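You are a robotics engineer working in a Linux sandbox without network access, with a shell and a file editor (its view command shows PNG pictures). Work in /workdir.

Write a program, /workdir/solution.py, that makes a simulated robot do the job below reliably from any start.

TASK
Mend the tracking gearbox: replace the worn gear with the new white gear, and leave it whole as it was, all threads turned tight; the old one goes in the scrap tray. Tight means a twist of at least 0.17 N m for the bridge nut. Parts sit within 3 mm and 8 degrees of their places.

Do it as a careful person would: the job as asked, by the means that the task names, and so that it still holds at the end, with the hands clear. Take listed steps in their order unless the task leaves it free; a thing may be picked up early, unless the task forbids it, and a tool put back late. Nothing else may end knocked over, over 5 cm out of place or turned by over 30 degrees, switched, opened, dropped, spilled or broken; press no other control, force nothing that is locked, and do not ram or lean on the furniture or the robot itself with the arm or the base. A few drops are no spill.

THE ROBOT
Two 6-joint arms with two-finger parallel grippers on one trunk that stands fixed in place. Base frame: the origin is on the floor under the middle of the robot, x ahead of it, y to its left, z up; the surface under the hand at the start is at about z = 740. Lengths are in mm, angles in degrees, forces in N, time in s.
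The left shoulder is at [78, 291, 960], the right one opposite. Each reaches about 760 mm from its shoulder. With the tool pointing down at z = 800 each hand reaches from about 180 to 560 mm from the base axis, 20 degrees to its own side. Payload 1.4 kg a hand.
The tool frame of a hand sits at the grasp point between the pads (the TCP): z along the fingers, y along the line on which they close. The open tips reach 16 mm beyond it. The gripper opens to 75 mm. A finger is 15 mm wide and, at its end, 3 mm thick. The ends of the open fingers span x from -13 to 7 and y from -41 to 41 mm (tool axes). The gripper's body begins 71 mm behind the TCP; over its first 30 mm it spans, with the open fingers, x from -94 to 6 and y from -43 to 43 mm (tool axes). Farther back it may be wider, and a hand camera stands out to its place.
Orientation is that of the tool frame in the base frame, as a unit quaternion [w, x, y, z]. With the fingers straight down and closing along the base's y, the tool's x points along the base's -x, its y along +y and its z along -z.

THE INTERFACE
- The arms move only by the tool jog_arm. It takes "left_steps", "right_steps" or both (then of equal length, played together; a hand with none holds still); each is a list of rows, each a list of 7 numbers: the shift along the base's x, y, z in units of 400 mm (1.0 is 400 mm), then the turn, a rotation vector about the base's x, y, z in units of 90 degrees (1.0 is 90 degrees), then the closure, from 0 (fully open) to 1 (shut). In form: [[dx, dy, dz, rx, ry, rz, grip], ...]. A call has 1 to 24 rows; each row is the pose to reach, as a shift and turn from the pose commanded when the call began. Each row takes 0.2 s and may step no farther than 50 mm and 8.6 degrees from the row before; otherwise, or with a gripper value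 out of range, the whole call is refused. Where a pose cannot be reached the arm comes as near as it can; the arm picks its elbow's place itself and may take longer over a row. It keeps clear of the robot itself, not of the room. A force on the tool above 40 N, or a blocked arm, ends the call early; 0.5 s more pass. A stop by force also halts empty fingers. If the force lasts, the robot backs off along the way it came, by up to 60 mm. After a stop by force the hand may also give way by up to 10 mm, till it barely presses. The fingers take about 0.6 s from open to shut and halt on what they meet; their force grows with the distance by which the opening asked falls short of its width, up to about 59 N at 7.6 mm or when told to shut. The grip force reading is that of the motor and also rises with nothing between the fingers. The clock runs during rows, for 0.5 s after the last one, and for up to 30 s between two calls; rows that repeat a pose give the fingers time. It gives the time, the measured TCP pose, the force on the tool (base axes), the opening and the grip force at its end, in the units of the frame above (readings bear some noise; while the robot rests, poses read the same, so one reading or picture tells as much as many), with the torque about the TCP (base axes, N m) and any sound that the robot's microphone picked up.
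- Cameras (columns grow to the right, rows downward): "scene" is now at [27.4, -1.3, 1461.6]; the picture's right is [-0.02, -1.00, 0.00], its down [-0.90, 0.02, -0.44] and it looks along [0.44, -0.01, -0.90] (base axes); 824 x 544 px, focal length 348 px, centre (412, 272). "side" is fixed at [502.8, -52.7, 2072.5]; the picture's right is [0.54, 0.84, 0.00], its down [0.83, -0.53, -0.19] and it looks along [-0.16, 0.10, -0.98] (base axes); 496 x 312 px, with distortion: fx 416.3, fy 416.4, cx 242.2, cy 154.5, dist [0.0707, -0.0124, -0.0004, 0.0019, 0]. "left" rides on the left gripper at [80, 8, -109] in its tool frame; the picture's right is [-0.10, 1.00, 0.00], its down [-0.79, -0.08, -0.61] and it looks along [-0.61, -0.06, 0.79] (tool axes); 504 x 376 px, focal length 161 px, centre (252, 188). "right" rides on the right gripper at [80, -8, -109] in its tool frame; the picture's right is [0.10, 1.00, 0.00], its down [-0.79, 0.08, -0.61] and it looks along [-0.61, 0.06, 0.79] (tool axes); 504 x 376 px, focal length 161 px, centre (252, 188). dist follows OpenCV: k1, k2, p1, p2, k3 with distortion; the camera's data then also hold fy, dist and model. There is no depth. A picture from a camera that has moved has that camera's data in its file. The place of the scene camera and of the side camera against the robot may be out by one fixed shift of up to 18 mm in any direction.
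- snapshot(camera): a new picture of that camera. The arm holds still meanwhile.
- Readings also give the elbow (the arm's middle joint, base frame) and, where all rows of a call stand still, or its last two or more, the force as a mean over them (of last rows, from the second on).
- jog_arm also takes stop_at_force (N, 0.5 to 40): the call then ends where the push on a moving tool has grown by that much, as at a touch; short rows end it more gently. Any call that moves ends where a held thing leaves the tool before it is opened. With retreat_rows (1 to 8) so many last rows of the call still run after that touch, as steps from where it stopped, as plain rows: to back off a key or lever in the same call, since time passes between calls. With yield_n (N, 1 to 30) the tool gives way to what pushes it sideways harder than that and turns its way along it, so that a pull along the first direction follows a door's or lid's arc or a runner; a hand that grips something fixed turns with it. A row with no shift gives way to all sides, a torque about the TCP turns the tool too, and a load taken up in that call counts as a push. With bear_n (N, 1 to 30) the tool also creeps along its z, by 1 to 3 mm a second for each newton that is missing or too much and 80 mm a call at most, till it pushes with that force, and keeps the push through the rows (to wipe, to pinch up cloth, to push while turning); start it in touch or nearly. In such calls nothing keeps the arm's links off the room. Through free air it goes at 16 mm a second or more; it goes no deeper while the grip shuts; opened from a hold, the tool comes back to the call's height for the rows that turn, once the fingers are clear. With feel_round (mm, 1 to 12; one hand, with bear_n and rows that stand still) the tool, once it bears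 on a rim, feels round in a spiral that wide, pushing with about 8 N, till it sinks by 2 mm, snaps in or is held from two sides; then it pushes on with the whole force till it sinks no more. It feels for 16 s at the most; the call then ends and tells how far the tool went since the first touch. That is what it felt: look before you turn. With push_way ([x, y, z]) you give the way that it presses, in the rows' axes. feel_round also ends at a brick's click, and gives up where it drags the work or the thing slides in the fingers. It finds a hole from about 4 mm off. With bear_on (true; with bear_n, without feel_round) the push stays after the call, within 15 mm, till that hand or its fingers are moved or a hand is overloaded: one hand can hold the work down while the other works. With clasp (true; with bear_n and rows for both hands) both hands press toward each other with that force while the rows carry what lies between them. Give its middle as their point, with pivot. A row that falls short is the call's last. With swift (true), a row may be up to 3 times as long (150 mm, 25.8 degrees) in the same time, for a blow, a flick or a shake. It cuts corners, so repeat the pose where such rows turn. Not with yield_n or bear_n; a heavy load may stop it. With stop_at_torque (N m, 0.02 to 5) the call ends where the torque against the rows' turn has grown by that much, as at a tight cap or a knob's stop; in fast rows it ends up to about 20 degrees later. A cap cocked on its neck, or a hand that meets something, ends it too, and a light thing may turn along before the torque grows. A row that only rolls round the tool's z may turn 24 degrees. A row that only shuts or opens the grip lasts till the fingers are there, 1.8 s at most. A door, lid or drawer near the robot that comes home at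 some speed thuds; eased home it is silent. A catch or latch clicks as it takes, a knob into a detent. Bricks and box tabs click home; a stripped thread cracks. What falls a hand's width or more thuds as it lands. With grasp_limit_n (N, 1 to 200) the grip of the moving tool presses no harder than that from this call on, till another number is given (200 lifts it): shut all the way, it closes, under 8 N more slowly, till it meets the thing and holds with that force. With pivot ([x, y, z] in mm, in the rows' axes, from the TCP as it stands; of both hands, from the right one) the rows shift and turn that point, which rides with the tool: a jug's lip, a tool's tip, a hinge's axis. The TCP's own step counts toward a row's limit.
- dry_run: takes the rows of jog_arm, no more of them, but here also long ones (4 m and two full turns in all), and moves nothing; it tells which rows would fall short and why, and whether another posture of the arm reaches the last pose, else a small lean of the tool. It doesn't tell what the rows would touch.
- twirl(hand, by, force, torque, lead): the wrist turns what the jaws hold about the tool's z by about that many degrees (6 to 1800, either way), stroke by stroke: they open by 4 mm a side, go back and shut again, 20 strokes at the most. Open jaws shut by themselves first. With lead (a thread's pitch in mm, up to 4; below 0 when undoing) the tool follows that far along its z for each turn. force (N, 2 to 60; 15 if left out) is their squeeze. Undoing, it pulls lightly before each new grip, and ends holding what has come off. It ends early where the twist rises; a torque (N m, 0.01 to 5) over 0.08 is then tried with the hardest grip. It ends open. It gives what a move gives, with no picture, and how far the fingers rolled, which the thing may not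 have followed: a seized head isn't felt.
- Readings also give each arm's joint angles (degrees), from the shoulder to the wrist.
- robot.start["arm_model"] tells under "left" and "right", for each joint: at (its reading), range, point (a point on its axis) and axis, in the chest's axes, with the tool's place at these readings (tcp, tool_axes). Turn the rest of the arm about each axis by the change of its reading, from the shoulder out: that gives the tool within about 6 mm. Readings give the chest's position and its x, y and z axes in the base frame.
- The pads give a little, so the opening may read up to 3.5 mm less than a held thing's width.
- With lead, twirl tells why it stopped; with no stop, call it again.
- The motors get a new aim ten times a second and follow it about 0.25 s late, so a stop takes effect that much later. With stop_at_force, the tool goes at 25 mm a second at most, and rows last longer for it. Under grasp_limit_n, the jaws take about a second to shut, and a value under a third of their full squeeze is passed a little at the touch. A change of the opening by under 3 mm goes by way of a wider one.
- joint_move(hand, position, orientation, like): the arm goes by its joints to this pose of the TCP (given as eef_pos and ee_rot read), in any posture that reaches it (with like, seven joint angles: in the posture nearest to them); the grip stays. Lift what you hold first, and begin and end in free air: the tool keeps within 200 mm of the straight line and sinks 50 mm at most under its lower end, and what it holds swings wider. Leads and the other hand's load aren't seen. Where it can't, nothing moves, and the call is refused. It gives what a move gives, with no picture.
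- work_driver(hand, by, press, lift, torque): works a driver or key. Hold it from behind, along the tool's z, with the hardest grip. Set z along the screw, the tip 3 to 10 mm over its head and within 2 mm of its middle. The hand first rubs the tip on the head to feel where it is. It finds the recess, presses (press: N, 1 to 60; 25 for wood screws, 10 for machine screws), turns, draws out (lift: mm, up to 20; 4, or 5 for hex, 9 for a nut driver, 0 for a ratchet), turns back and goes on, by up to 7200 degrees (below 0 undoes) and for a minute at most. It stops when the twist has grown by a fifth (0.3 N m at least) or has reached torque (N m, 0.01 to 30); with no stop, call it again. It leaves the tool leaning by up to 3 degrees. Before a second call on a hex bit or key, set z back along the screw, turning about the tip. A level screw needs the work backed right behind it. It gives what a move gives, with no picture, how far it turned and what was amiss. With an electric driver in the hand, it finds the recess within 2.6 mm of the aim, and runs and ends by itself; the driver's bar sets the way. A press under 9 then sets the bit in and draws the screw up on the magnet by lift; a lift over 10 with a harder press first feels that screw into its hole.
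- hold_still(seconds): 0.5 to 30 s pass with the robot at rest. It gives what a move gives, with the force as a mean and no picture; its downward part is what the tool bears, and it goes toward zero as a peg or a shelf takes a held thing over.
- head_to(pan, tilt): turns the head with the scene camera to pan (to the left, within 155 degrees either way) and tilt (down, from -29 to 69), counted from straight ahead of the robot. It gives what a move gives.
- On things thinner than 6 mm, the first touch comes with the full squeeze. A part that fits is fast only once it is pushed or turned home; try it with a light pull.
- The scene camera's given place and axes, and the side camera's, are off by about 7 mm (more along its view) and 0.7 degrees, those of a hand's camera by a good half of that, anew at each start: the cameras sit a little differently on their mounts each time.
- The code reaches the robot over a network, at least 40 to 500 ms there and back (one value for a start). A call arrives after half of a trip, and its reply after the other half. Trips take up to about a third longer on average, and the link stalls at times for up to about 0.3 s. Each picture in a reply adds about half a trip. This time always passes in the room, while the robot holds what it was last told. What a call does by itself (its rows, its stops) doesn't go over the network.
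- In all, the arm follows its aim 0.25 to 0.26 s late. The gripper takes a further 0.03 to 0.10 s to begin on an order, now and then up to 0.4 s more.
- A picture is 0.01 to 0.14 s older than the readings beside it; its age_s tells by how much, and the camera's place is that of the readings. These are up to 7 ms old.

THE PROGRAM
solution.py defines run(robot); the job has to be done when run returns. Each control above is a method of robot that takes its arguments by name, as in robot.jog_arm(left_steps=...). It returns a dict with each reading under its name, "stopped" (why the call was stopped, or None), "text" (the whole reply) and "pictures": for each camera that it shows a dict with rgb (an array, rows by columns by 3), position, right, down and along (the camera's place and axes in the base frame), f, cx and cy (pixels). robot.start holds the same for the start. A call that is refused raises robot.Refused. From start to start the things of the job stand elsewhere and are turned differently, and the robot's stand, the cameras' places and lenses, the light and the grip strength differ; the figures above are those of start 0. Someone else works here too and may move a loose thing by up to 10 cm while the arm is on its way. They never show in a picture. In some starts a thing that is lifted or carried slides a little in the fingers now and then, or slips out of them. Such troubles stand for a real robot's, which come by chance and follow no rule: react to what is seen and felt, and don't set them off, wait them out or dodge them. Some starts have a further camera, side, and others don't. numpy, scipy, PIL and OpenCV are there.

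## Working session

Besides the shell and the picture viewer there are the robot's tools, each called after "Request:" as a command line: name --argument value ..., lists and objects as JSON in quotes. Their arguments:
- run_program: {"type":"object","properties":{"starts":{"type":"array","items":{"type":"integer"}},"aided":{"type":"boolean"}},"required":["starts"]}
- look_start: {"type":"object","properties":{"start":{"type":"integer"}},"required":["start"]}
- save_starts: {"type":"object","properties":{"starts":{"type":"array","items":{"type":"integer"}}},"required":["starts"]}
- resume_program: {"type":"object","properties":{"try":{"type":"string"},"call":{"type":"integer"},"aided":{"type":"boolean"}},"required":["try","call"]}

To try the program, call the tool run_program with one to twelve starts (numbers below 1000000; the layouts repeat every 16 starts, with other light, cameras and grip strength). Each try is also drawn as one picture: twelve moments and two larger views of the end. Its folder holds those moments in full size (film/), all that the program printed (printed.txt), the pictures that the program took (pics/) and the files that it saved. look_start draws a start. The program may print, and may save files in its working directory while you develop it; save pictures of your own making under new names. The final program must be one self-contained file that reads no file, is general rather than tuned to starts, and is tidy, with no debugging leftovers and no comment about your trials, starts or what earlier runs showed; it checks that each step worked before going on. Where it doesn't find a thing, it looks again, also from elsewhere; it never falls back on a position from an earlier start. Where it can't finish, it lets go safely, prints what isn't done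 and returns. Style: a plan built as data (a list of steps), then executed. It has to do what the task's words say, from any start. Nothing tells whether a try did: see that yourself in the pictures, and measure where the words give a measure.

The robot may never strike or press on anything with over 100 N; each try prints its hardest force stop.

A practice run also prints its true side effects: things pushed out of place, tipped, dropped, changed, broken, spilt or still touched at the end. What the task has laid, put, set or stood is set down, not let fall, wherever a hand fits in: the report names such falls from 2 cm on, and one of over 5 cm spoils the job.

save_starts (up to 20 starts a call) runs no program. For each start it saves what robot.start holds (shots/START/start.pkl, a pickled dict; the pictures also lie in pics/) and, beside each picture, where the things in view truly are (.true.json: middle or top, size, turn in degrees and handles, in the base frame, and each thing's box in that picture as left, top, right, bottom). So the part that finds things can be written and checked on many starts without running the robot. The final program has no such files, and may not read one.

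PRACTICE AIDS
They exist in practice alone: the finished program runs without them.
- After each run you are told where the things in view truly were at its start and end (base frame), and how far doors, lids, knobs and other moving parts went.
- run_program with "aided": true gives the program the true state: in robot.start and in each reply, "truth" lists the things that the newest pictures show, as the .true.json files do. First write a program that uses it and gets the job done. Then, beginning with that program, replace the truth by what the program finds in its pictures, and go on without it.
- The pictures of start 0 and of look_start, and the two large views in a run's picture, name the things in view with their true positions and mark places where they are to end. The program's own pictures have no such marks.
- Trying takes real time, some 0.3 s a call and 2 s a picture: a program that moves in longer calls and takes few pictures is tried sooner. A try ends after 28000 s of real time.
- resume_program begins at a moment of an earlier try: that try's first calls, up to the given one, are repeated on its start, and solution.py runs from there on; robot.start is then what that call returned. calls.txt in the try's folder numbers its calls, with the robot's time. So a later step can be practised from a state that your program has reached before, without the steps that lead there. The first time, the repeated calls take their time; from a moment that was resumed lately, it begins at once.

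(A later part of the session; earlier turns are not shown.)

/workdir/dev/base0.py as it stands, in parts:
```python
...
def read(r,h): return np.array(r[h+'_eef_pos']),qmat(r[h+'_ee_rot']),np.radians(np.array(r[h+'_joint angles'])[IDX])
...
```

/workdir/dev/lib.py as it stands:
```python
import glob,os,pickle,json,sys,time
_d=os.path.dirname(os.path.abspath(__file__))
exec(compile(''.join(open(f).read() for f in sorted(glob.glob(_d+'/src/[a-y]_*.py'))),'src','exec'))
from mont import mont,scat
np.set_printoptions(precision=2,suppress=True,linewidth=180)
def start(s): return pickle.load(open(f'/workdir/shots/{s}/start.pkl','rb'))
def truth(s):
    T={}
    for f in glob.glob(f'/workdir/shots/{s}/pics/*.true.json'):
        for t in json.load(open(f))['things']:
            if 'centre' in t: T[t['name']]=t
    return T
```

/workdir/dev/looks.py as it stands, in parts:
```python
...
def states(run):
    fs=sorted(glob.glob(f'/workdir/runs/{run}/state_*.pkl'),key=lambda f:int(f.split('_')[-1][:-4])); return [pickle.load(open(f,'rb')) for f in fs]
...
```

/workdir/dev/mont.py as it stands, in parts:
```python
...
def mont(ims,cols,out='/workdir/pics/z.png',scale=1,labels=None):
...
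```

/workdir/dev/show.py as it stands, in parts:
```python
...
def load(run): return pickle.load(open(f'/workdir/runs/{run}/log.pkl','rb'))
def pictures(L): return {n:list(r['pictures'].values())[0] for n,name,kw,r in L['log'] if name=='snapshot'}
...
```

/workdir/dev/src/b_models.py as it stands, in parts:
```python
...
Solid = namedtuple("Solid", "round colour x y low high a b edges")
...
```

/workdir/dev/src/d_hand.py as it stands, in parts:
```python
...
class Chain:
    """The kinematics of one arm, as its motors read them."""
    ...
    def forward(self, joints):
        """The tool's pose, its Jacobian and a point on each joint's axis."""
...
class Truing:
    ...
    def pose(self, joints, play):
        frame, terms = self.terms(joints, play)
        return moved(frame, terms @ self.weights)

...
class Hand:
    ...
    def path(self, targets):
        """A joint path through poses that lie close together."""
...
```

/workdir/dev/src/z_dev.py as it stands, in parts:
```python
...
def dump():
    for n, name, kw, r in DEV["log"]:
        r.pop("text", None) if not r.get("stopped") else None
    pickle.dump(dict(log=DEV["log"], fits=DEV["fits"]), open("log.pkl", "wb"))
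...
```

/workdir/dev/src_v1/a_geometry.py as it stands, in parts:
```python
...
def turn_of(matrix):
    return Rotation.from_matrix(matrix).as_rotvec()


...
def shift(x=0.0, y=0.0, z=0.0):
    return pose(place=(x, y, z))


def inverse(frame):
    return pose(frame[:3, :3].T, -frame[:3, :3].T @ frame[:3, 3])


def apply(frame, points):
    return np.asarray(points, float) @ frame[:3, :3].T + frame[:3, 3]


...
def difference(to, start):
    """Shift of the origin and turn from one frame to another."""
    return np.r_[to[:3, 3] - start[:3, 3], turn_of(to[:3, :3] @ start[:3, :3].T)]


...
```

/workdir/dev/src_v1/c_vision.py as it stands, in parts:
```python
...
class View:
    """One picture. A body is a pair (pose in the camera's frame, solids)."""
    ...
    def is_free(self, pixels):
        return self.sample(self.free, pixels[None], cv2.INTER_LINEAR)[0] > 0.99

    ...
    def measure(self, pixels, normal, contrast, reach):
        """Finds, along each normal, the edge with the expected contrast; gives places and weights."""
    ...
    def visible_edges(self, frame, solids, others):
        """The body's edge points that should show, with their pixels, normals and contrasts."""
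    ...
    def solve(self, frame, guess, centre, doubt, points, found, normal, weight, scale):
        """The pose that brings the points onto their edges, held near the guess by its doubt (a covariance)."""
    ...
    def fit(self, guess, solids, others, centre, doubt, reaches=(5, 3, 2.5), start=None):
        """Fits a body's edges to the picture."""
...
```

```bash
cd /workdir/runs; awk '/MARK 11/,/MARK 12/' 012_start3/trace.txt | cut -c1-210
```

```text
MARK 11 put the orange gear back: call 282, sim 446 s, real 955 s
  284 true  81 0.7 [-0.5 -0.4  0.2  0.  -0.1 -0. ] L gap 36.6 Fz 1 Mz -0.01 | chassis moved [1. 0. 0.] yaw 0 tilt 0
  284 confirm plate True 230 1.0 L gap 36.6 Fz 1 Mz -0.01 | true [-83 162   3] yaw -90 tilt 0 err [-0.5  1.2  0.5] mytilt 0.2
  284 reach plate [ -2.1   2.8 -38.1   0.7   0.2   0. ] L gap 36.6 Fz 1 Mz -0.01 | true [-83 162   3] yaw -90 tilt 0 err [-0.5  1.2  0.5] mytilt 0.2
  286 confirm plate True 234 1.0 L gap 36.6 Fz 1 Mz 0.02 | true [-83 162   3] yaw -90 tilt 0 err [-0.7  2.1  0.1] mytilt 0.1
  286 reach plate [ 1.1  1.7 -2.6  0.3 -0.4 -0.1] L gap 36.6 Fz 1 Mz 0.02 | true [-83 162   3] yaw -90 tilt 0 err [-0.7  2.1  0.1] mytilt 0.1
  288 confirm plate True 234 1.0 L gap 36.6 Fz 2 Mz 0.01 | true [-83 162   3] yaw -90 tilt 0 err [-0.6  1.8  0.3] mytilt 0.1
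  288 reach plate [ 0.5  1.4 -1.5  0.1  0.  -0.1] L gap 36.6 Fz 2 Mz 0.01 | true [-83 162   3] yaw -90 tilt 0 err [-0.6  1.8  0.3] mytilt 0.1
  291 hold plate 150 0.94 [ 0.  -0.1  0.2 -0.1 -0.1 -0.2] L gap 23.0 Fz -4 Mz 0.04 | true [-81 164 122] yaw -90 tilt 1 err [-1.5  1.7  0.8] mytilt 0.8
  291 true  192 0.79 [ 0.3 -1.1 -0.7 -0.  -0.  -0. ] L gap 23.0 Fz -4 Mz 0.04 | chassis moved [1. 0. 0.] yaw 0 tilt 0
  293 hold plate 138 0.97 [ 0.1 -0.1 -0.  -0.   0.1 -0.1] L gap 23.0 Fz 0 Mz 0.00 | true [  0  -2 113] yaw -90 tilt 0 err [1.  1.6 1.8] mytilt 0.4
  293 true  162 0.98 [-0.7 -0.1 -0.1 -0.1  0.1 -0.1] L gap 23.0 Fz 0 Mz 0.00 | chassis moved [1. 0. 0.] yaw 0 tilt 0
  295 hold plate 140 0.99 [ 0.2 -0.1 -0.1 -0.  -0.  -0.1] L gap 23.0 Fz 2 Mz 0.04 | true [-2 -2 93] yaw -90 tilt 0 err [-0.3  1.6  1.2] mytilt 0.5
  295 true  157 1.0 [-0.1  0.  -0.4 -0.2  0.  -0. ] L gap 23.0 Fz 2 Mz 0.04 | chassis moved [1. 0. 0.] yaw 0 tilt 0
  296 slide plate 12.0 19.05 [-2.6 -0.6  7.  -0.1  0.5 -0.1] L gap 23.0 Fz 4 Mz 0.01 | true [-2 -2 93] yaw -90 tilt 0 err [-0.7  1.4  0.1] mytilt 0.5
  297 slide plate 12.0 19.39 [ 2.5 -1.9  7.4 -0.5 -1.   0.3] L gap 23.0 Fz 3 Mz 0.06 | true [ 3 -4 93] yaw -90 tilt 1 err [-0.3  2.   0.4] mytilt 1.1
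  298 slide plate 12.0 19.3 [ 3.6 -2.3  7.2 -0.8 -0.9 -0.3] L gap 23.0 Fz 3 Mz -0.10 | true [ 4 -4 93] yaw -91 tilt 1 err [-0.2  1.5  0.3] mytilt 1.2
  299 slide plate 12.0 19.16 [ 2.7 -3.   7.1 -0.8 -0.8  0.1] L gap 22.9 Fz 0 Mz 0.04 | true [ 3 -4 93] yaw -90 tilt 1 err [-0.1  0.8  0.2] mytilt 1.2
  300 slide plate 12.0 19.74 [ 4.2 -3.1  7.7 -0.7 -1.6 -0.1] L gap 22.9 Fz 2 Mz 0.00 | true [ 5 -5 93] yaw -91 tilt 2 err [-0.4  1.8  0.7] mytilt 1.7
  301 slide plate 12.0 19.57 [ 3.4 -2.7  7.5 -0.7 -1.4 -0.3] L gap 22.9 Fz 0 Mz 0.03 | true [ 4 -4 93] yaw -91 tilt 2 err [-0.3  1.1  0.6] mytilt 1.6
  302 slide plate 12.0 19.24 [ 3.1 -4.2  7.2 -0.8 -0.8  0.1] L gap 22.9 Fz 2 Mz 0.06 | true [ 3 -6 93] yaw -90 tilt 1 err [0.4 1.7 0.2] mytilt 1.2
  303 slide plate 12.0 19.38 [ 3.5 -3.3  7.3 -1.  -1.1 -0.1] L gap 22.9 Fz 2 Mz -0.04 | true [ 4 -6 93] yaw -91 tilt 1 err [-0.2  2.5  0.4] mytilt 1.5
TROUBLE put the plate back the plate does not slide on its pin
MARK trouble 12: call 303, sim 503 s, real 1097 s
  305 review  287 0.85 [ 0.7 -0.1 -0.   0.   0.  -0.1] L gap 22.9 Fz 2 Mz 0.02 | chassis moved [1. 0. 0.] yaw 0 tilt 0
  305 confirm left nut True 62 1.0 L gap 22.9 Fz 2 Mz 0.02 | true [-33 199   7] yaw -139 tilt 0 err [-0.3 -0.4  0.4] mytilt 0.0
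  305 confirm right nut True 42 0.7 L gap 22.9 Fz 2 Mz 0.02 | true [-107  -38    7] yaw 90 tilt 0 err [1.3 0.4 0.4] mytilt 0.0
  305 confirm worn gear True 68 1.0 L gap 22.9 Fz 2 Mz 0.02 | true [ -49 -287   13] yaw -117 tilt 0 err [ 3.2 -0.5 -4. ] mytilt 0.0
  305 confirm tray True 91 0.97 L gap 22.9 Fz 2 Mz 0.02 | true [ -48 -285   12] yaw -97 tilt 0 err [1.7 0.2 0.3] mytilt 0.0
  307 hold plate 151 0.97 [ 0.2 -0.2 -0.   0.1  0.7  0.5] L gap 22.9 Fz 1 Mz -0.01 | true [-105  197   33] yaw -91 tilt 1 err [-1.1  1.8 -0.2] mytilt 0.6
  307 true  63 0.59 [-0.1 -0.9  0.4 -0.  -0.1  0. ] L gap 22.9 Fz 1 Mz -0.01 | chassis moved [1. 0. 0.] yaw 0 tilt 0
  308 down plate 0.22 L gap 22.9 Fz 4 Mz 0.01 | true [-106  197    3] yaw -90 tilt 0 err [-0.7  1.9  0.2] mytilt 0.4
  311 true  69 0.6 [-0.9  0.3  0.2  0.  -0.3  0.1] L gap 37.0 Fz -3 Mz 0.05 | chassis moved [1. 0. 0.] yaw 0 tilt 0
  311 confirm plate True 230 1.0 L gap 37.0 Fz -3 Mz 0.05 | true [-106  197    3] yaw -90 tilt 0 err [-1.   1.4  0.8] mytilt 0.1
  313 true  64 0.63 [-0.5 -0.2  0.2  0.1  0.1  0.2] L gap 37.0 Fz 3 Mz -0.03 | chassis moved [1. 0. 0.] yaw 0 tilt 0
  313 confirm plate True 232 1.0 L gap 37.0 Fz 3 Mz -0.03 | true [-106  197    3] yaw -90 tilt 0 err [-0.4  0.5  0.7] mytilt 0.1
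  313 reach plate [ -1.2   0.9 -36.6   0.2   0.1  -0.2] L gap 37.0 Fz 3 Mz -0.03 | true [-106  197    3] yaw -90 tilt 0 err [-0.4  0.5  0.7] mytilt 0.1
  315 confirm plate True 233 1.0 L gap 37.0 Fz 3 Mz -0.03 | true [-106  197    3] yaw -90 tilt 0 err [-0.6  1.1  0.1] mytilt 0.1
  315 reach plate [ 0.2  1.4 -1.4 -0.   0.2  0.2] L gap 37.0 Fz 3 Mz -0.03 | true [-106  197    3] yaw -90 tilt 0 err [-0.6  1.1  0.1] mytilt 0.1
  318 hold plate 155 0.97 [ 0.4  0.   0.2 -0.  -0.1 -0. ] L gap 23.0 Fz -4 Mz 0.05 | true [-105  197  123] yaw -90 tilt 0 err [-1.4  1.2  1. ] mytilt 0.3
  318 true  189 0.77 [-0.2 -0.6 -0.3  0.1 -0.1  0.1] L gap 23.0 Fz -4 Mz 0.05 | chassis moved [1. 0. 0.] yaw 0 tilt 0
  320 hold plate 139 0.97 [ 0.5 -0.1 -0.1  0.   0.   0.1] L gap 23.0 Fz 0 Mz -0.01 | true [ -1  -1 112] yaw -90 tilt 0 err [0.9 1.3 0.6] mytilt 0.4
  320 true  161 0.98 [-0.4 -0.1  0.5 -0.   0.1 -0.3] L gap 23.0 Fz 0 Mz -0.01 | chassis moved [1. 0. 0.] yaw 0 tilt 0
  322 hold plate 139 0.98 [ 0.5 -0.1 -0.1  0.  -0.2  0.1] L gap 22.9 Fz -1 Mz 0.01 | true [-2 -2 93] yaw -90 tilt 1 err [-0.9  1.5  0.9] mytilt 0.6
  322 true  158 1.0 [ 0.2  0.1  0.1 -0.3 -0.   0.1] L gap 22.9 Fz -1 Mz 0.01 | chassis moved [1. 0. 0.] yaw 0 tilt 0
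  323 slide plate 12.0 19.2 [-1.5 -0.9  7.2 -0.1  0.3 -0.2] L gap 22.9 Fz 7 Mz -0.04 | true [-2 -2 93] yaw -90 tilt 0 err [0.4 1.  0.2] mytilt 0.3
  324 slide plate 12.0 19.55 [ 3.  -1.6  7.5 -0.5 -1.   0.3] L gap 22.9 Fz 3 Mz 0.08 | true [ 3 -3 93] yaw -90 tilt 1 err [0.2 1.3 0.5] mytilt 1.1
  325 slide plate 12.0 19.49 [ 3.9 -1.6  7.5 -0.5 -0.9 -0. ] L gap 22.9 Fz 3 Mz -0.10 | true [ 4 -3 93] yaw -90 tilt 1 err [0.2 1.3 0.5] mytilt 1.0
  326 slide plate 12.0 19.7 [ 2.9 -2.1  7.6 -0.9 -1.2  0.1] L gap 22.9 Fz 2 Mz 0.09 | true [ 3 -3 93] yaw -90 tilt 1 err [0.2 0.7 0.7] mytilt 1.5
  327 slide plate 12.0 19.42 [ 4.1 -3.2  7.4 -0.8 -1.2 -0.5] L gap 22.9 Fz 2 Mz -0.04 | true [ 5 -4 93] yaw -91 tilt 2 err [-0.6  0.6  0.4] mytilt 1.5
  328 slide plate 12.0 19.61 [ 3.7 -2.   7.5 -0.8 -1.3  0.2] L gap 22.9 Fz -0 Mz 0.04 | true [ 5 -2 93] yaw -90 tilt 1 err [-1.  -0.2  0.6] mytilt 1.5
  329 slide plate 12.0 19.43 [ 4.  -3.3  7.4 -0.8 -1.1 -0.1] L gap 22.9 Fz 3 Mz 0.06 | true [ 5 -4 93] yaw -90 tilt 1 err [-0.8  0.6  0.4] mytilt 1.3
  330 slide plate 12.0 19.45 [ 3.3 -2.   7.4 -0.9 -1.1  0.1] L gap 22.9 Fz 2 Mz -0.07 | true [ 4 -3 93] yaw -90 tilt 1 err [-0.4  0.8  0.5] mytilt 1.4
TROUBLE put the plate back the plate does not slide on its pin
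MARK trouble 12: call 330, sim 574 s, real 1252 s
  332 review  291 0.86 [ 0.8 -0.1 -0.   0.1  0.  -0.1] L gap 22.9 Fz 2 Mz 0.03 | chassis moved [1. 0. 0.] yaw 0 tilt 0
  332 confirm left nut True 62 1.0 L gap 22.9 Fz 2 Mz 0.03 | true [-33 199   7] yaw -139 tilt 0 err [-0.4 -0.4  0.4] mytilt 0.0
  332 confirm right nut True 43 0.72 L gap 22.9 Fz 2 Mz 0.03 | true [-107  -38    7] yaw 90 tilt 0 err [1.5 0.5 0.4] mytilt 0.0
  332 confirm worn gear True 69 1.0 L gap 22.9 Fz 2 Mz 0.03 | true [ -49 -287   13] yaw -117 tilt 0 err [ 3.4 -0.5 -4. ] mytilt 0.0
  332 confirm tray True 91 0.97 L gap 22.9 Fz 2 Mz 0.03 | true [ -48 -285   12] yaw -97 tilt 0 err [1.8 0.2 0.3] mytilt 0.0
  334 hold plate 146 0.95 [ 0.5 -0.1  0.   0.1  0.6  0.5] L gap 22.9 Fz 2 Mz 0.03 | true [-106  179   33] yaw -90 tilt 1 err [0.2 1.6 0.5] mytilt 0.5
  334 true  80 0.68 [-0.3 -1.3  0.1  0.1  0.1  0.2] L gap 22.9 Fz 2 Mz 0.03 | chassis moved [1. 0. 0.] yaw 0 tilt 0
  335 down plate -0.17 L gap 22.9 Fz 4 Mz 0.02 | true [-105  180    3] yaw -90 tilt 0 err [-0.3  1.2 -0.2] mytilt 0.2
  338 true  93 0.73 [-0.2  0.5  0.4  0.2 -0.   0.2] L gap 37.0 Fz -2 Mz 0.06 | chassis moved [1. 0. 0.] yaw 0 tilt 0
  338 confirm plate True 230 1.0 L gap 37.0 Fz -2 Mz 0.06 | true [-105  180    3] yaw -90 tilt 0 err [0.  1.1 0.6] mytilt 0.2
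  340 true  67 0.6 [-0.4 -0.   0.1 -0.  -0.1  0.2] L gap 37.0 Fz 2 Mz 0.00 | chassis moved [1. 0. 0.] yaw 0 tilt 0
  340 confirm plate True 234 1.0 L gap 37.0 Fz 2 Mz 0.00 | true [-105  180    3] yaw -90 tilt 0 err [0.  1.4 0.5] mytilt 0.1
  340 reach plate [ -1.6  -0.9 -36.4  -0.1   0.4   0.1] L gap 37.0 Fz 2 Mz 0.00 | true [-105  180    3] yaw -90 tilt 0 err [0.  1.4 0.5] mytilt 0.1
  342 confirm plate True 236 1.0 L gap 37.0 Fz 3 Mz -0.03 | true [-105  180    3] yaw -90 tilt 0 err [-0.   1.7  0.1] mytilt 0.0
  342 reach plate [ 1.3  0.1 -1.3  0.   0.2  0.1] L gap 37.0 Fz 3 Mz -0.03 | true [-105  180    3] yaw -90 tilt 0 err [-0.   1.7  0.1] mytilt 0.0
  345 hold plate 153 0.97 [-0.2 -0.   0.3 -0.   0.  -0. ] L gap 23.0 Fz -3 Mz -0.01 | true [-104  181  124] yaw -90 tilt 0 err [-2.  -0.2  0.3] mytilt 0.4
  345 true  207 0.8 [ 0.6  0.5  0.4 -0.   0.1  0.2] L gap 23.0 Fz -3 Mz -0.01 | chassis moved [1. 0. 0.] yaw 0 tilt 0
  347 hold plate 139 0.97 [-0.1 -0.1 -0.   0.   0.   0. ] L gap 23.0 Fz 1 Mz -0.01 | true [ -2  -4 100] yaw -90 tilt 0 err [0.2 1.5 1.4] mytilt 0.5
  347 true  160 1.0 [-0.2  0.3 -0.6 -0.3  0.1  0. ] L gap 23.0 Fz 1 Mz -0.01 | chassis moved [1. 0. 0.] yaw 0 tilt 0
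  349 hold plate 137 0.99 [-0.1 -0.  -0.   0.   0.   0. ] L gap 23.0 Fz -1 Mz -0.03 | true [ 0 -1 94] yaw -90 tilt 0 err [-0.2  1.   0.4] mytilt 0.3
  349 true  159 1.0 [ 0.2  0.1  0.  -0.2 -0.  -0.1] L gap 23.0 Fz -1 Mz -0.03 | chassis moved [1. 0. 0.] yaw 0 tilt 0
  350 slide plate 12.0 14.63 [0.1 0.6 2.7 0.3 0.1 0. ] L gap 23.0 Fz -1 Mz -0.03 | true [ 1  0 88] yaw -90 tilt 0 err [-0.9  0.7  0.6] mytilt 0.3
  351 slide plate -3.0 0.56 [-0.5 -0.   3.6  0.1  0.1 -0.1] L gap 23.0 Fz 4 Mz 0.01 | true [ 0  0 74] yaw -90 tilt 0 err [-0.5  0.   0.6] mytilt 0.2
  354 true  358 0.96 [ 1.   0.  -0.1 -0.   0.4  0. ] L gap 37.0 Fz -2 Mz 0.01 | chassis moved [1. 0. 0.] yaw 0 tilt 0
  354 on pin plate 186 0.94 [-0.1  0.3  0.7 -0.   0.  -0. ] L gap 37.0 Fz -2 Mz 0.01 | true [-1  0 74] yaw -90 tilt 0 err [1. 0. 0.] mytilt 0.0
MARK 12 put the plate back: call 354, sim 609 s, real 1323 s
```

```bash
cd /workdir/dev; cat > t15.py <<'E'
from show import *
import collections
rng=np.random.default_rng(0)
def misses(v,fr,S,O):
    p,px,n,c=v.visible_edges(fr,S,O)
    if len(p)<8: return None
    f,w=v.measure(px,n,c,3.0); w=w*v.is_free(f)
    d=apply(fr,p)[:,2]
    return np.abs(np.sum(n*(px-f),1)),w,d/v.focal
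R=collections.defaultdict(list)
for run in sorted(glob.glob('/workdir/runs/012_*')):
    run=os.path.basename(run); L=load(run); P=pictures(L); V={}
    for f in L['fits']:
        if f['pic'] not in P: continue
        if f['pic'] not in V: V={f['pic']:View(P[f['pic']])}
        v=V[f['pic']]; v.free=np.unpackbits(f['free'])[:v.free.size].reshape(v.free.shape).astype(np.float32)
        S=[Solid(*x) for x in f['solids']]; O=[(T,[Solid(*x) for x in SS]) for T,SS in f['others']]
        kind=S[0].colour; sd=np.sqrt(np.trace(f['doubt'][:3,:3]))
        cat='box' if kind=='dark' else 'hold' if sd<2 else 'pin' if sd<5 else 'confirm'
        cam='scene' if v.focal>250 else 'hand'
        if cat=='box' and rng.random()>0.35 and f['share']>0.6: continue
        m=misses(v,f['frame'],S,O)
        if m is not None: R[cat,kind,cam,True].append((run,f['pic'],m))
        if cat in('confirm','box','hold') and rng.random()<0.5:
            a=rng.uniform(0,6.28); r=rng.uniform(25,70) if cat!='hold' else rng.uniform(7,12)
            g=f['guess']@shift(r*np.cos(a),r*np.sin(a),0)
            ft=v.fit(g,S,O,g[:3,3] if cat!='box' else f['centre'],f['doubt'],(7,5,3,2.5))
            if np.linalg.norm(ft.frame[:3,3]-f['frame'][:3,3])>5:
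                m=misses(v,ft.frame,S,O)
                if m is not None: R[cat,kind,cam,False].append((run,f['pic'],m))
pickle.dump(dict(R),open('m012.pkl','wb'))
E
time python3 t15.py
cat > t16.py <<'E'
import pickle,numpy as np,sys
R=pickle.load(open('m012.pkl','rb'))
px,mm,wt=map(float,sys.argv[1:4])
for k in sorted(R):
    s=np.array([np.mean((m<np.maximum(px,mm/sc))&(w>wt)) for _,_,(m,w,sc) in R[k] if len(m)>=(80 if k[0]=='box' else 16)])
    if len(s): print(k,len(s),np.percentile(s,[0,3,10,50] if k[3] else [50,90,97,100]).round(2))
E
python3 t16.py 1.5 1.5 0.3
```

```text
('box', 'dark', 'hand', False) 293 [0.12 0.34 0.55 0.93]
('box', 'dark', 'hand', True) 601 [0.11 0.41 0.52 0.85]
('box', 'dark', 'scene', False) 18 [0.17 0.43 0.46 0.49]
('box', 'dark', 'scene', True) 48 [0.05 0.07 0.11 0.82]
('confirm', 'blue', 'hand', False) 29 [0.   0.08 0.11 0.13]
('confirm', 'blue', 'hand', True) 56 [0.   0.   0.   0.76]
('confirm', 'blue', 'scene', False) 12 [0.   0.09 0.09 0.09]
('confirm', 'blue', 'scene', True) 22 [0.82 0.83 0.85 0.86]
('confirm', 'brass', 'hand', False) 26 [0.   0.03 0.14 0.41]
('confirm', 'brass', 'hand', True) 59 [0.   0.66 0.69 0.74]
('confirm', 'brass', 'scene', False) 35 [0.   0.12 0.17 0.19]
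('confirm', 'brass', 'scene', True) 55 [0.66 0.7  0.72 0.74]
('confirm', 'orange', 'hand', False) 17 [0.   0.2  0.27 0.32]
('confirm', 'orange', 'hand', True) 35 [0.01 0.25 0.74 0.81]
('confirm', 'orange', 'scene', False) 10 [0.07 0.24 0.25 0.25]
('confirm', 'orange', 'scene', True) 24 [0.84 0.85 0.85 0.86]
('confirm', 'red', 'hand', False) 2 [0.31 0.46 0.49 0.5 ]
('confirm', 'red', 'hand', True) 10 [0.92 0.92 0.94 0.95]
('confirm', 'red', 'scene', False) 20 [0.31 0.51 0.63 0.77]
('confirm', 'red', 'scene', True) 47 [0.89 0.95 0.96 0.99]
('confirm', 'steel', 'hand', False) 18 [0.11 0.31 0.61 0.65]
('confirm', 'steel', 'hand', True) 36 [0.95 0.96 0.98 1.  ]
('confirm', 'steel', 'scene', False) 13 [0.3  0.75 0.76 0.76]
('confirm', 'steel', 'scene', True) 24 [0.98 0.98 0.99 0.99]
('confirm', 'white', 'hand', False) 26 [0.12 0.22 0.25 0.31]
('confirm', 'white', 'hand', True) 56 [0.09 0.41 0.66 0.85]
('confirm', 'white', 'scene', False) 23 [0.2  0.28 0.34 0.36]
('confirm', 'white', 'scene', True) 42 [0.44 0.5  0.56 1.  ]
('confirm', 'worn', 'hand', False) 3 [0.   0.05 0.06 0.06]
('confirm', 'worn', 'hand', True) 10 [0.73 0.73 0.75 0.8 ]
('confirm', 'worn', 'scene', False) 6 [0.11 0.22 0.22 0.22]
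('confirm', 'worn', 'scene', True) 13 [0.76 0.76 0.76 0.78]
('hold', 'blue', 'hand', False) 20 [0.19 0.25 0.26 0.28]
('hold', 'blue', 'hand', True) 46 [0.7  0.7  0.73 0.8 ]
('hold', 'brass', 'hand', False) 42 [0.16 0.25 0.39 0.65]
('hold', 'brass', 'hand', True) 97 [0.39 0.42 0.55 0.72]
('hold', 'orange', 'hand', False) 23 [0.18 0.27 0.29 0.32]
('hold', 'orange', 'hand', True) 46 [0.73 0.77 0.78 0.84]
('hold', 'steel', 'hand', False) 20 [0.08 0.37 0.39 0.4 ]
('hold', 'steel', 'hand', True) 54 [0.86 0.87 0.94 0.98]
('hold', 'white', 'hand', False) 8 [0.21 0.36 0.44 0.48]
('hold', 'white', 'hand', True) 31 [0.6  0.65 0.69 0.86]
('hold', 'worn', 'hand', False) 12 [0.25 0.41 0.72 0.86]
('hold', 'worn', 'hand', True) 28 [0.5  0.54 0.56 0.7 ]
('pin', 'blue', 'hand', True) 8 [0.88 0.88 0.9  0.95]
('pin', 'brass', 'hand', True) 231 [0.62 0.66 0.72 0.88]
('pin', 'orange', 'hand', True) 8 [0.79 0.8  0.81 0.93]
('pin', 'steel', 'hand', True) 8 [0.93 0.93 0.94 0.94]
('pin', 'white', 'hand', True) 9 [0.89 0.89 0.89 0.96]
real	0m52.968s
user	0m51.770s
sys	0m0.956s
```

```bash
cd /workdir/runs; python3 - <<'E'
import re,glob,collections
for f in sorted(glob.glob('012_*/trace.txt')):
    T=open(f).read().split('\n'); out=[]; big=[]
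    for l in T:
        m=re.match(r'\s+(\d+) slide (\w+ ?\w*) (36.0|27.0|18.0|12.0|6.0) ',l)
        if m: out.append(m.group(2))
        m=re.match(r'\s+(\d+) hold (.*?) \d+ ([\d.]+) .*err \[(.*?)\]',l)
        if m:
            e=[float(x) for x in m.group(4).split()]
            if max(map(abs,e))>3.5: big.append((int(m.group(1)),m.group(2),m.group(3),e))
    print(f[:11],dict(collections.Counter(out)),big[:5])
E
grep -h NOTE 012_*/trace.txt | sed 's/NOTE [0-9]*//; s/[0-9.-]\+/N/g' | sort | uniq -c | sort -rn | cut -c1-260 | head -20
```

```text
012_start0/ {'white gear': 3, 'blue gear': 1, 'orange gear': 1, 'plate': 1, 'left nut': 1, 'right nut': 1} [(174, 'worn gear', '0.57', [0.4, -0.2, 3.7])]
012_start1/ {'white gear': 1, 'blue gear': 2, 'orange gear': 1, 'plate': 2, 'left nut': 1, 'right nut': 2} []
012_start11 {} [(111, 'right nut', '0.75', [-0.4, 1.6, 12.6]), (116, 'right nut', '0.56', [-5.4, 7.5, 12.0]), (121, 'right nut', '0.44', [-5.0, 6.5, 13.0]), (126, 'right nut', '0.42', [-5.0, 7.0, 12.0])]
012_start12 {} []
012_start13 {'white gear': 2, 'blue gear': 1, 'orange gear': 4, 'plate': 1, 'left nut': 1, 'right nut': 1} [(112, 'left nut', '0.59', [0.7, 3.6, -0.4]), (142, 'orange gear', '0.8', [2.7, 4.0, -0.8])]
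012_start2/ {'white gear': 1, 'blue gear': 1, 'orange gear': 1, 'plate': 1, 'left nut': 1, 'right nut': 1} []
012_start3/ {'white gear': 1, 'blue gear': 1, 'orange gear': 1, 'plate': 17, 'left nut': 1, 'right nut': 1} [(498, 'right nut', '0.55', [0.5, -3.7, 0.0])]
012_start4/ {} []
012_start5/ {'white gear': 1, 'blue gear': 1, 'orange gear': 1, 'plate': 2, 'left nut': 1, 'right nut': 1} [(108, 'left nut', '0.72', [-1.6, 3.6, -1.1])]
012_start6/ {'white gear': 1, 'blue gear': 1, 'orange gear': 1, 'plate': 1, 'left nut': 1, 'right nut': 3} []
012_start8/ {'white gear': 1, 'blue gear': 2, 'orange gear': 1, 'plate': 1, 'left nut': 1, 'right nut': 1} []
012_start9/ {'white gear': 1} [(174, 'worn gear', '0.54', [-3.9, 1.9, 0.7])]
     43     stopped in row N (left hand): the torque grew by the amount asked; the commanded pose is now the measured one
     19     stopped in row N (right hand): the torque grew by the amount asked; the commanded pose is now the measured one
      9     right hand out of reach, approached as far as the arm can: row N (row N: the arm would meet the robot's body; short by N mm and N degrees)
      4     left hand out of reach, approached as far as the arm can: row N (row N: the arm would meet the robot's body; short by N mm and N degrees)
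```

```bash
cd /workdir/dev; cat > t17.py <<'E'
from show import *
R=pickle.load(open('m012.pkl','rb'))
rows=[(np.mean((m<np.maximum(1.5,1.5/sc))&(w>.3)),len(m),run,pic) for run,pic,(m,w,sc) in R['box','dark','hand',True] if len(m)>=80 and 'start11' not in run]
rows.sort(); print([(round(a,2),b,c[9:],d) for a,b,c,d in rows[:60]])
def marked(run,pic,kind='dark',scale=1):
    L=load(run); P=pictures(L); f=[f for f in L['fits'] if f['pic']==pic and f['solids'][0][1]==kind][-1]
    v=View(P[pic]); v.free=np.unpackbits(f['free'])[:v.free.size].reshape(v.free.shape).astype(np.float32)
    S=[Solid(*x) for x in f['solids']]; O=[(T,[Solid(*x) for x in SS]) for T,SS in f['others']]
    p,px,n,c=v.visible_edges(f['frame'],S,O); fo,w=v.measure(px,n,c,3.0); m=np.abs(np.sum(n*(px-fo),1))
    im=Image.fromarray(np.clip(P[pic]['rgb']*1.3,0,255).astype(np.uint8)); im=im.resize((im.width*scale,im.height*scale),Image.BICUBIC); d=ImageDraw.Draw(im)
    for (a,b),mm,ww in zip((px+.5)*scale-.5,m,w): d.point((round(a),round(b)),fill=(255,0,0) if ww<=.3 else (255,255,0) if mm>1.5 else (0,255,0))
    return im
sel=[rows[k] for k in (0,4,9,16,24,40)]
mont([marked(r[2],r[3]) for r in sel],3,labels=[f'{r[2][9:]} {r[3]} {r[0]:.2f}' for r in sel])
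E
python3 t17.py
```

```text
[(np.float64(0.36), 87, '4', 140), (np.float64(0.36), 130, '6', 252), (np.float64(0.38), 310, '12', 220), (np.float64(0.39), 308, '12', 222), (np.float64(0.39), 131, '3', 270), (np.float64(0.39), 205, '9', 219), (np.float64(0.39), 309, '12', 218), (np.float64(0.4), 242, '2', 208), (np.float64(0.42), 212, '9', 211), (np.float64(0.42), 142, '13', 187), (np.float64(0.43), 135, '13', 189), (np.float64(0.43), 391, '3', 96), (np.float64(0.43), 348, '12', 216), (np.float64(0.44), 247, '2', 220), (np.float64(0.45), 132, '3', 268), (np.float64(0.45), 378, '3', 489), (np.float64(0.46), 203, '3', 495), (np.float64(0.46), 146, '13', 185), (np.float64(0.46), 352, '12', 186), (np.float64(0.47), 357, '12', 196), (np.float64(0.47), 198, '3', 491), (np.float64(0.47), 432, '3', 100), (np.float64(0.48), 446, '4', 213), (np.float64(0.48), 445, '4', 205), (np.float64(0.48), 244, '2', 216), (np.float64(0.48), 442, '4', 221), (np.float64(0.48), 441, '4', 221), (np.float64(0.48), 158, '6', 369), (np.float64(0.48), 316, '12', 208), (np.float64(0.48), 440, '4', 197), (np.float64(0.48), 352, '12', 182), (np.float64(0.48), 443, '4', 205), (np.float64(0.48), 445, '4', 213), (np.float64(0.48), 351, '12', 184), (np.float64(0.49), 437, '4', 197), (np.float64(0.49), 210, '3', 493), (np.float64(0.49), 315, '12', 204), (np.float64(0.49), 253, '2', 218), (np.float64(0.49), 191, '9', 227), (np.float64(0.49), 220, '9', 203), (np.float64(0.49), 195, '1', 251), (np.float64(0.5), 315, '12', 206), (np.float64(0.5), 182, '9', 187), (np.float64(0.5), 244, '3', 219), (np.float64(0.51), 163, '6', 200), (np.float64(0.51), 153, '3', 252), (np.float64(0.51), 186, '9', 185), (np.float64(0.51), 371, '12', 194), (np.float64(0.52), 229, '2', 270), (np.float64(0.52), 126, '4', 144), (np.float64(0.53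), 154, '3', 250), (np.float64(0.54), 368, '12', 180), (np.float64(0.54), 219, '3', 178), (np.float64(0.55), 286, '1', 332), (np.float64(0.56), 356, '12', 202), (np.float64(0.57), 209, '3', 266), (np.float64(0.57), 167, '13', 203), (np.float64(0.58), 179, '8', 180), (np.float64(0.59), 175, '8', 178), (np.float64(0.59), 317, '2', 191)]
```

View /workdir/pics/z.png

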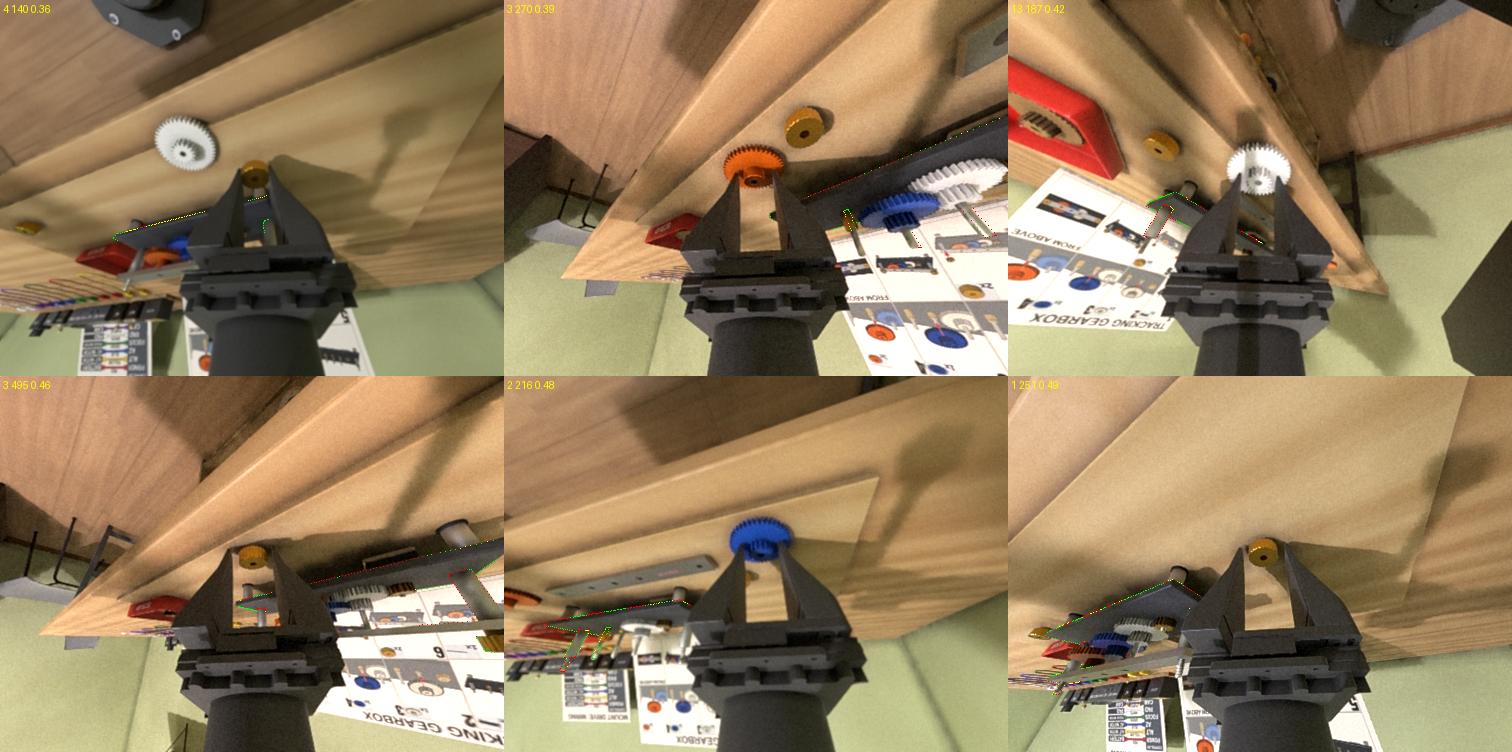

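```bash
cd /workdir/dev; cat > t18.py <<'E'
from looks import *
for run in sorted(glob.glob('/workdir/runs/012_*')):
    run=os.path.basename(run); L=load(run); st,hs,_,_=states(run)[-1]; C={}; out=[]
    for h in hs: ch=Chain.__new__(Chain); ch.__dict__.update(h['_chain']); C[h['side']]=ch
    last=None
    for n,name,kw,r in L['log']:
        if 'left_joint angles' in r: last=r
        if name=='snapshot' and kw['camera']!='scene':
            s=kw['camera']; ch=C[s]; q=np.radians(last[s+'_joint angles'])[Chain.JOINTS]; fr,J,_=ch.forward(q); R_=J[:3]
            q=q+R_.T@np.linalg.solve(R_@R_.T+1e4*np.eye(3),np.array(last[s+'_eef_pos'])-fr[:3,3])
            out.append((s,apply(inverse(ch.forward(q)[0]),r['pictures'][s]['position'])))
    for s in('left','right'):
        a=np.array([o[1] for o in out if o[0]==s])
        if len(a): d=np.linalg.norm(a-np.median(a,0),axis=1); print(run[4:],s,np.median(a,0),np.percentile(d,[50,90,97,100]))
run='012_start12'; L=load(run); st,hs,_,_=states(run)[-1]
for n,name,kw,r in L['log']:
    if name=='jog_arm' and 180<n<225:
        s='left' if 'left_steps' in kw else 'right'; ch=Chain.__new__(Chain); ch.__dict__.update([h for h in hs if h['side']==s][0]['_chain'])
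        fr,J,P=ch.forward(np.radians(r[s+'_joint angles'])[Chain.JOINTS])
        if fr[2,3]<800: print(n,s,fr[:3,3].round(),'z',fr[:3,2],'elbow',P[2].round(),'wrist',P[3].round(),P[4].round(),P[5].round())
E
python3 t18.py; grep "NOTE" ../runs/012_start12/trace.txt | cut -c1-20,100-200
```

```text
start0 left [  80.25    7.36 -109.88] [0.6  1.23 1.4  2.19]
start0 right [  80.08   -7.98 -109.31] [0.46 0.81 1.05 1.56]
start1 left [  79.73    7.49 -110.13] [1.   1.55 1.83 1.92]
start1 right [  79.71   -7.67 -109.42] [0.61 1.21 1.31 1.47]
start11 right [  79.74   -8.16 -109.31] [0.68 2.73 4.42 4.67]
start12 left [  80.71    7.91 -110.2 ] [0.77 1.27 1.85 2.11]
start12 right [  80.59   -7.75 -109.55] [0.57 1.11 1.18 1.3 ]
start13 left [  80.29    8.31 -110.08] [0.76 1.26 1.46 1.68]
start13 right [  80.32   -7.93 -109.47] [0.52 0.85 0.99 1.09]
start2 left [  79.59    7.94 -109.89] [0.89 1.29 1.52 1.97]
start2 right [  79.98   -7.64 -109.34] [0.48 0.85 1.17 1.49]
start3 left [  79.72    8.36 -109.97] [0.74 1.22 1.4  2.04]
start4 left [  80.      8.42 -109.96] [0.66 0.96 1.25 1.38]
start4 right [  80.46   -8.11 -109.63] [0.34 0.81 1.1  1.16]
start5 left [  79.75    7.89 -109.82] [0.72 1.08 1.23 1.35]
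start5 right [  79.98   -7.61 -109.38] [0.38 0.77 0.94 1.42]
start6 left [  80.36    7.58 -110.07] [0.93 1.45 1.76 2.17]
start8 left [  79.71    8.31 -109.95] [0.74 1.33 1.56 1.75]
start9 left [  80.11    8.6  -110.09] [0.57 1.13 1.36 1.62]
start9 right [  80.41   -7.97 -109.47] [0.49 0.78 0.99 1.26]
181 right [234. -35. 798.] z [ 0.41  0.13 -0.9 ] elbow [ 104. -207. 1211.] wrist [ 180.  -44. 1034.] [205.  11. 976.] [204. -18. 932.]
183 right [234. -36. 797.] z [ 0.4   0.13 -0.9 ] elbow [ 104. -206. 1211.] wrist [ 180.  -44. 1033.] [205.  11. 975.] [204. -18. 931.]
185 right [234. -36. 797.] z [ 0.4   0.13 -0.9 ] elbow [ 104. -206. 1211.] wrist [ 180.  -44. 1033.] [205.  11. 975.] [204. -18. 931.]
187 right [234. -36. 797.] z [ 0.4   0.13 -0.9 ] elbow [ 104. -206. 1211.] wrist [ 180.  -44. 1033.] [205.  11. 975.] [204. -18. 931.]
188 right [235. -34. 798.] z [ 0.41  0.14 -0.9 ] elbow [ 104. -206. 1211.] wrist [ 180.  -44. 1033.] [206.  11. 976.] [204. -18. 931.]
189 right [236. -32. 798.] z [ 0.41  0.14 -0.9 ] elbow [ 104. -206. 1210.] wrist [ 181.  -43. 1034.] [206.  13. 976.] [205. -16. 932.]
195 right [235. -34. 798.] z [ 0.41  0.13 -0.9 ] elbow [ 104. -205. 1210.] wrist [ 179.  -42. 1034.] [205.  13. 976.] [203. -17. 932.]
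197 right [234. -35. 798.] z [ 0.41  0.13 -0.9 ] elbow [ 104. -205. 1210.] wrist [ 179.  -42. 1034.] [204.  12. 975.] [203. -17. 931.]
203 right [237. -31. 793.] z [ 0.36  0.13 -0.92] elbow [ 110. -199. 1207.] wrist [ 190.  -37. 1031.] [216.  16. 972.] [212. -13. 928.]
205 right [237. -31. 793.] z [ 0.36  0.13 -0.92] elbow [ 110. -199. 1207.] wrist [ 190.  -37. 1031.] [216.  16. 972.] [212. -13. 928.]
207 right [237. -31. 793.] z [ 0.36  0.13 -0.92] elbow [ 110. -199. 1207.] wrist [ 190.  -37. 1031.] [216.  16. 972.] [212. -13. 928.]
209 right [237. -31. 793.] z [ 0.36  0.13 -0.92] elbow [ 110. -199. 1207.] wrist [ 190.  -37. 1031.] [216.  16. 972.] [212. -13. 928.]
210 right [236. -31. 793.] z [ 0.36  0.13 -0.92] elbow [ 110. -199. 1207.] wrist [ 190.  -37. 1031.] [216.  16. 972.] [212. -13. 928.]
211 right [236. -30. 793.] z [ 0.37  0.13 -0.92] elbow [ 110. -199. 1207.] wrist [ 189.  -37. 1031.] [215.  16. 972.] [211. -13. 928.]
217 left [244. -22. 783.] z [ 0.34 -0.08 -0.94] elbow [ 124.  147. 1180.] wrist [ 199.  -34. 1021.] [220. -84. 957.] [217. -51. 915.]
219 left [244. -22. 783.] z [ 0.34 -0.08 -0.94] elbow [ 124.  147. 1180.] wrist [ 199.  -34. 1021.] [220. -84. 957.] [217. -51. 915.]
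221 left [244. -22. 783.] z [ 0.34 -0.08 -0.94] elbow [ 124.  147. 1180.] wrist [ 199.  -34. 1021.] [220. -84. 957.] [217. -51. 915.]
223 left [244. -22. 783.] z [ 0.34 -0.08 -0.94] elbow [ 124.  147. 1180.] wrist [ 199.  -34. 1021.] [220. -84. 957.] [217. -51. 915.]
224 left [244. -22. 782.] z [ 0.34 -0.07 -0.94] elbow [ 124.  145. 1179.] wrist [ 200.  -35. 1020.] [220. -85. 955.] [217. -52. 914.]
   NOTE 181 right hameet the robot's body; short by 10.0 mm and 1.0 degrees)
   NOTE 183 right hameet the robot's body; short by 9.0 mm and 0.0 degrees)
   NOTE 185 right hameet the robot's body; short by 8.0 mm and 0.0 degrees)
   NOTE 187 right hameet the robot's body; short by 9.0 mm and 0.0 degrees)
   NOTE 195 right hameet the robot's body; short by 9.0 mm and 0.0 degrees)
   NOTE 203 right hameet the robot's body; short by 7.0 mm and 1.0 degrees)
   NOTE 205 right hameet the robot's body; short by 12.0 mm and 1.0 degrees)
   NOTE 207 right hameet the robot's body; short by 11.0 mm and 1.0 degrees)
   NOTE 209 right hameet the robot's body; short by 11.0 mm and 1.0 degrees)
   NOTE 217 left haneet the robot's body; short by 3.0 mm and 0.0 degrees)
   NOTE 219 left haneet the robot's body; short by 12.0 mm and 1.0 degrees)
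   NOTE 221 left haneet the robot's body; short by 12.0 mm and 1.0 degrees)
   NOTE 223 left haneet the robot's body; short by 12.0 mm and 1.0 degrees)
```

```bash
cd /workdir/dev; cat > t18.py <<'E'
from looks import *
for run in ['012_start0','012_start1','012_start11','012_start3','012_start4']:
    L=load(run); st,hs,_,_=states(run)[-1]; C={}; out=[]
    for h in hs: ch=Chain.__new__(Chain); ch.__dict__.update(h['_chain']); C[h['side']]=ch
    last=None
    for n,name,kw,r in L['log']:
        if 'left_joint angles' in r: last=r
        if name=='snapshot' and kw['camera']!='scene':
            s=kw['camera']; ch=C[s]; q=np.radians(last[s+'_joint angles'])[Chain.JOINTS]; fr,J,_=ch.forward(q)
            w=last[s+'_ee_rot']; T=pose(Rotation.from_quat(w[1:]+w[:1]).as_matrix(),last[s+'_eef_pos'])
            g=View(r['pictures'][s]).given
            out.append((s,apply(inverse(T),r['pictures'][s]['position']),difference(T,fr),n,turn_of((inverse(T)@g)[:3,:3]),last[s+'_joint angles'][2]))
    for s in('left','right'):
        a=np.array([o[1] for o in out if o[0]==s]); e=np.array([o[2] for o in out if o[0]==s]); 
        if len(a): 
            d=np.linalg.norm(a-np.median(a,0),axis=1); print(run[4:],s,np.median(a,0),np.percentile(d,[50,90,97,100]),'fk-read: mean',e[:,:3].mean(0),np.degrees(e[:,3:].mean(0)),'sd',e[:,:3].std(0),np.degrees(e[:,3:].std(0)))
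print({k:v for k,v in last.items() if k.startswith('left')})
print({k:v for k,v in r.items() if k!='truth'} if name!='snapshot' else {k:v for k,v in list(r['pictures'].values())[0].items() if k!='rgb'})
E
python3 t18.py | cut -c1-900
```

```text
start0 left [  80.27    7.35 -109.86] [0.64 1.21 1.39 2.04] fk-read: mean [-0.    0.06 -0.04] [ 0.01 -0.01  0.  ] sd [0.26 0.23 0.22] [0.06 0.06 0.06]
start0 right [  80.19   -8.   -109.33] [0.5  0.87 1.13 1.54] fk-read: mean [-0.01  0.03 -0.13] [ 0.   -0.01 -0.  ] sd [0.29 0.26 0.28] [0.07 0.07 0.06]
start1 left [  79.77    7.62 -110.15] [1.07 1.51 1.89 1.99] fk-read: mean [-0.24 -0.15  0.19] [0.   0.   0.01] sd [0.28 0.23 0.31] [0.05 0.06 0.07]
start1 right [  79.72   -7.6  -109.38] [0.62 1.27 1.41 1.55] fk-read: mean [-0.05 -0.12  0.19] [0.   0.   0.01] sd [0.25 0.24 0.24] [0.05 0.07 0.06]
start11 right [  79.63   -8.22 -109.37] [0.76 2.6  4.44 4.94] fk-read: mean [-0.24 -0.03 -0.13] [-0.    0.01 -0.  ] sd [0.23 0.24 0.28] [0.06 0.06 0.06]
start3 left [  79.75    8.35 -109.97] [0.77 1.24 1.46 1.8 ] fk-read: mean [0.04 0.01 0.07] [ 0. -0.  0.] sd [0.23 0.3  0.31] [0.06 0.07 0.06]
start4 left [  79.96    8.4  -109.93] [0.67 1.01 1.22 1.4 ] fk-read: mean [-0.1  -0.05  0.13] [0. 0. 0.] sd [0.2  0.24 0.25] [0.05 0.06 0.05]
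start4 right [  80.49   -8.01 -109.6 ] [0.4  0.83 1.04 1.1 ] fk-read: mean [-0.19 -0.16  0.15] [0.01 0.   0.02] sd [0.28 0.27 0.3 ] [0.07 0.07 0.05]
{'left_eef_pos': [463.6, 134.3, 812.4], 'left_ee_rot': [0.369, 0.184, 0.907, -0.08], 'left_force': [-0.2, 0.3, 3.7], 'left_moment': [-0.01, 0.05, -0.04], 'left_finger_gap': 31.7, 'left_gripper_force': 0.0, 'left_joint angles': [21.9, 24.4, 0.0, 126.8, -15.5, 88.8, -0.5], 'left_elbow': [180.0, 252.0, 1201.0], "left joints allow a turn about the tool's z of": [120.0, -120.0]}
{'position': array([344.3, 195.1, 835.2]), 'right': array([0.45, 0.89, 0.06]), 'down': array([ 0.1 , -0.12,  0.99]), 'along': array([ 0.89, -0.44, -0.14]), 'f': 161.2, 'cx': 252.0, 'cy': 188.0, 'age_s': 0.052}
```

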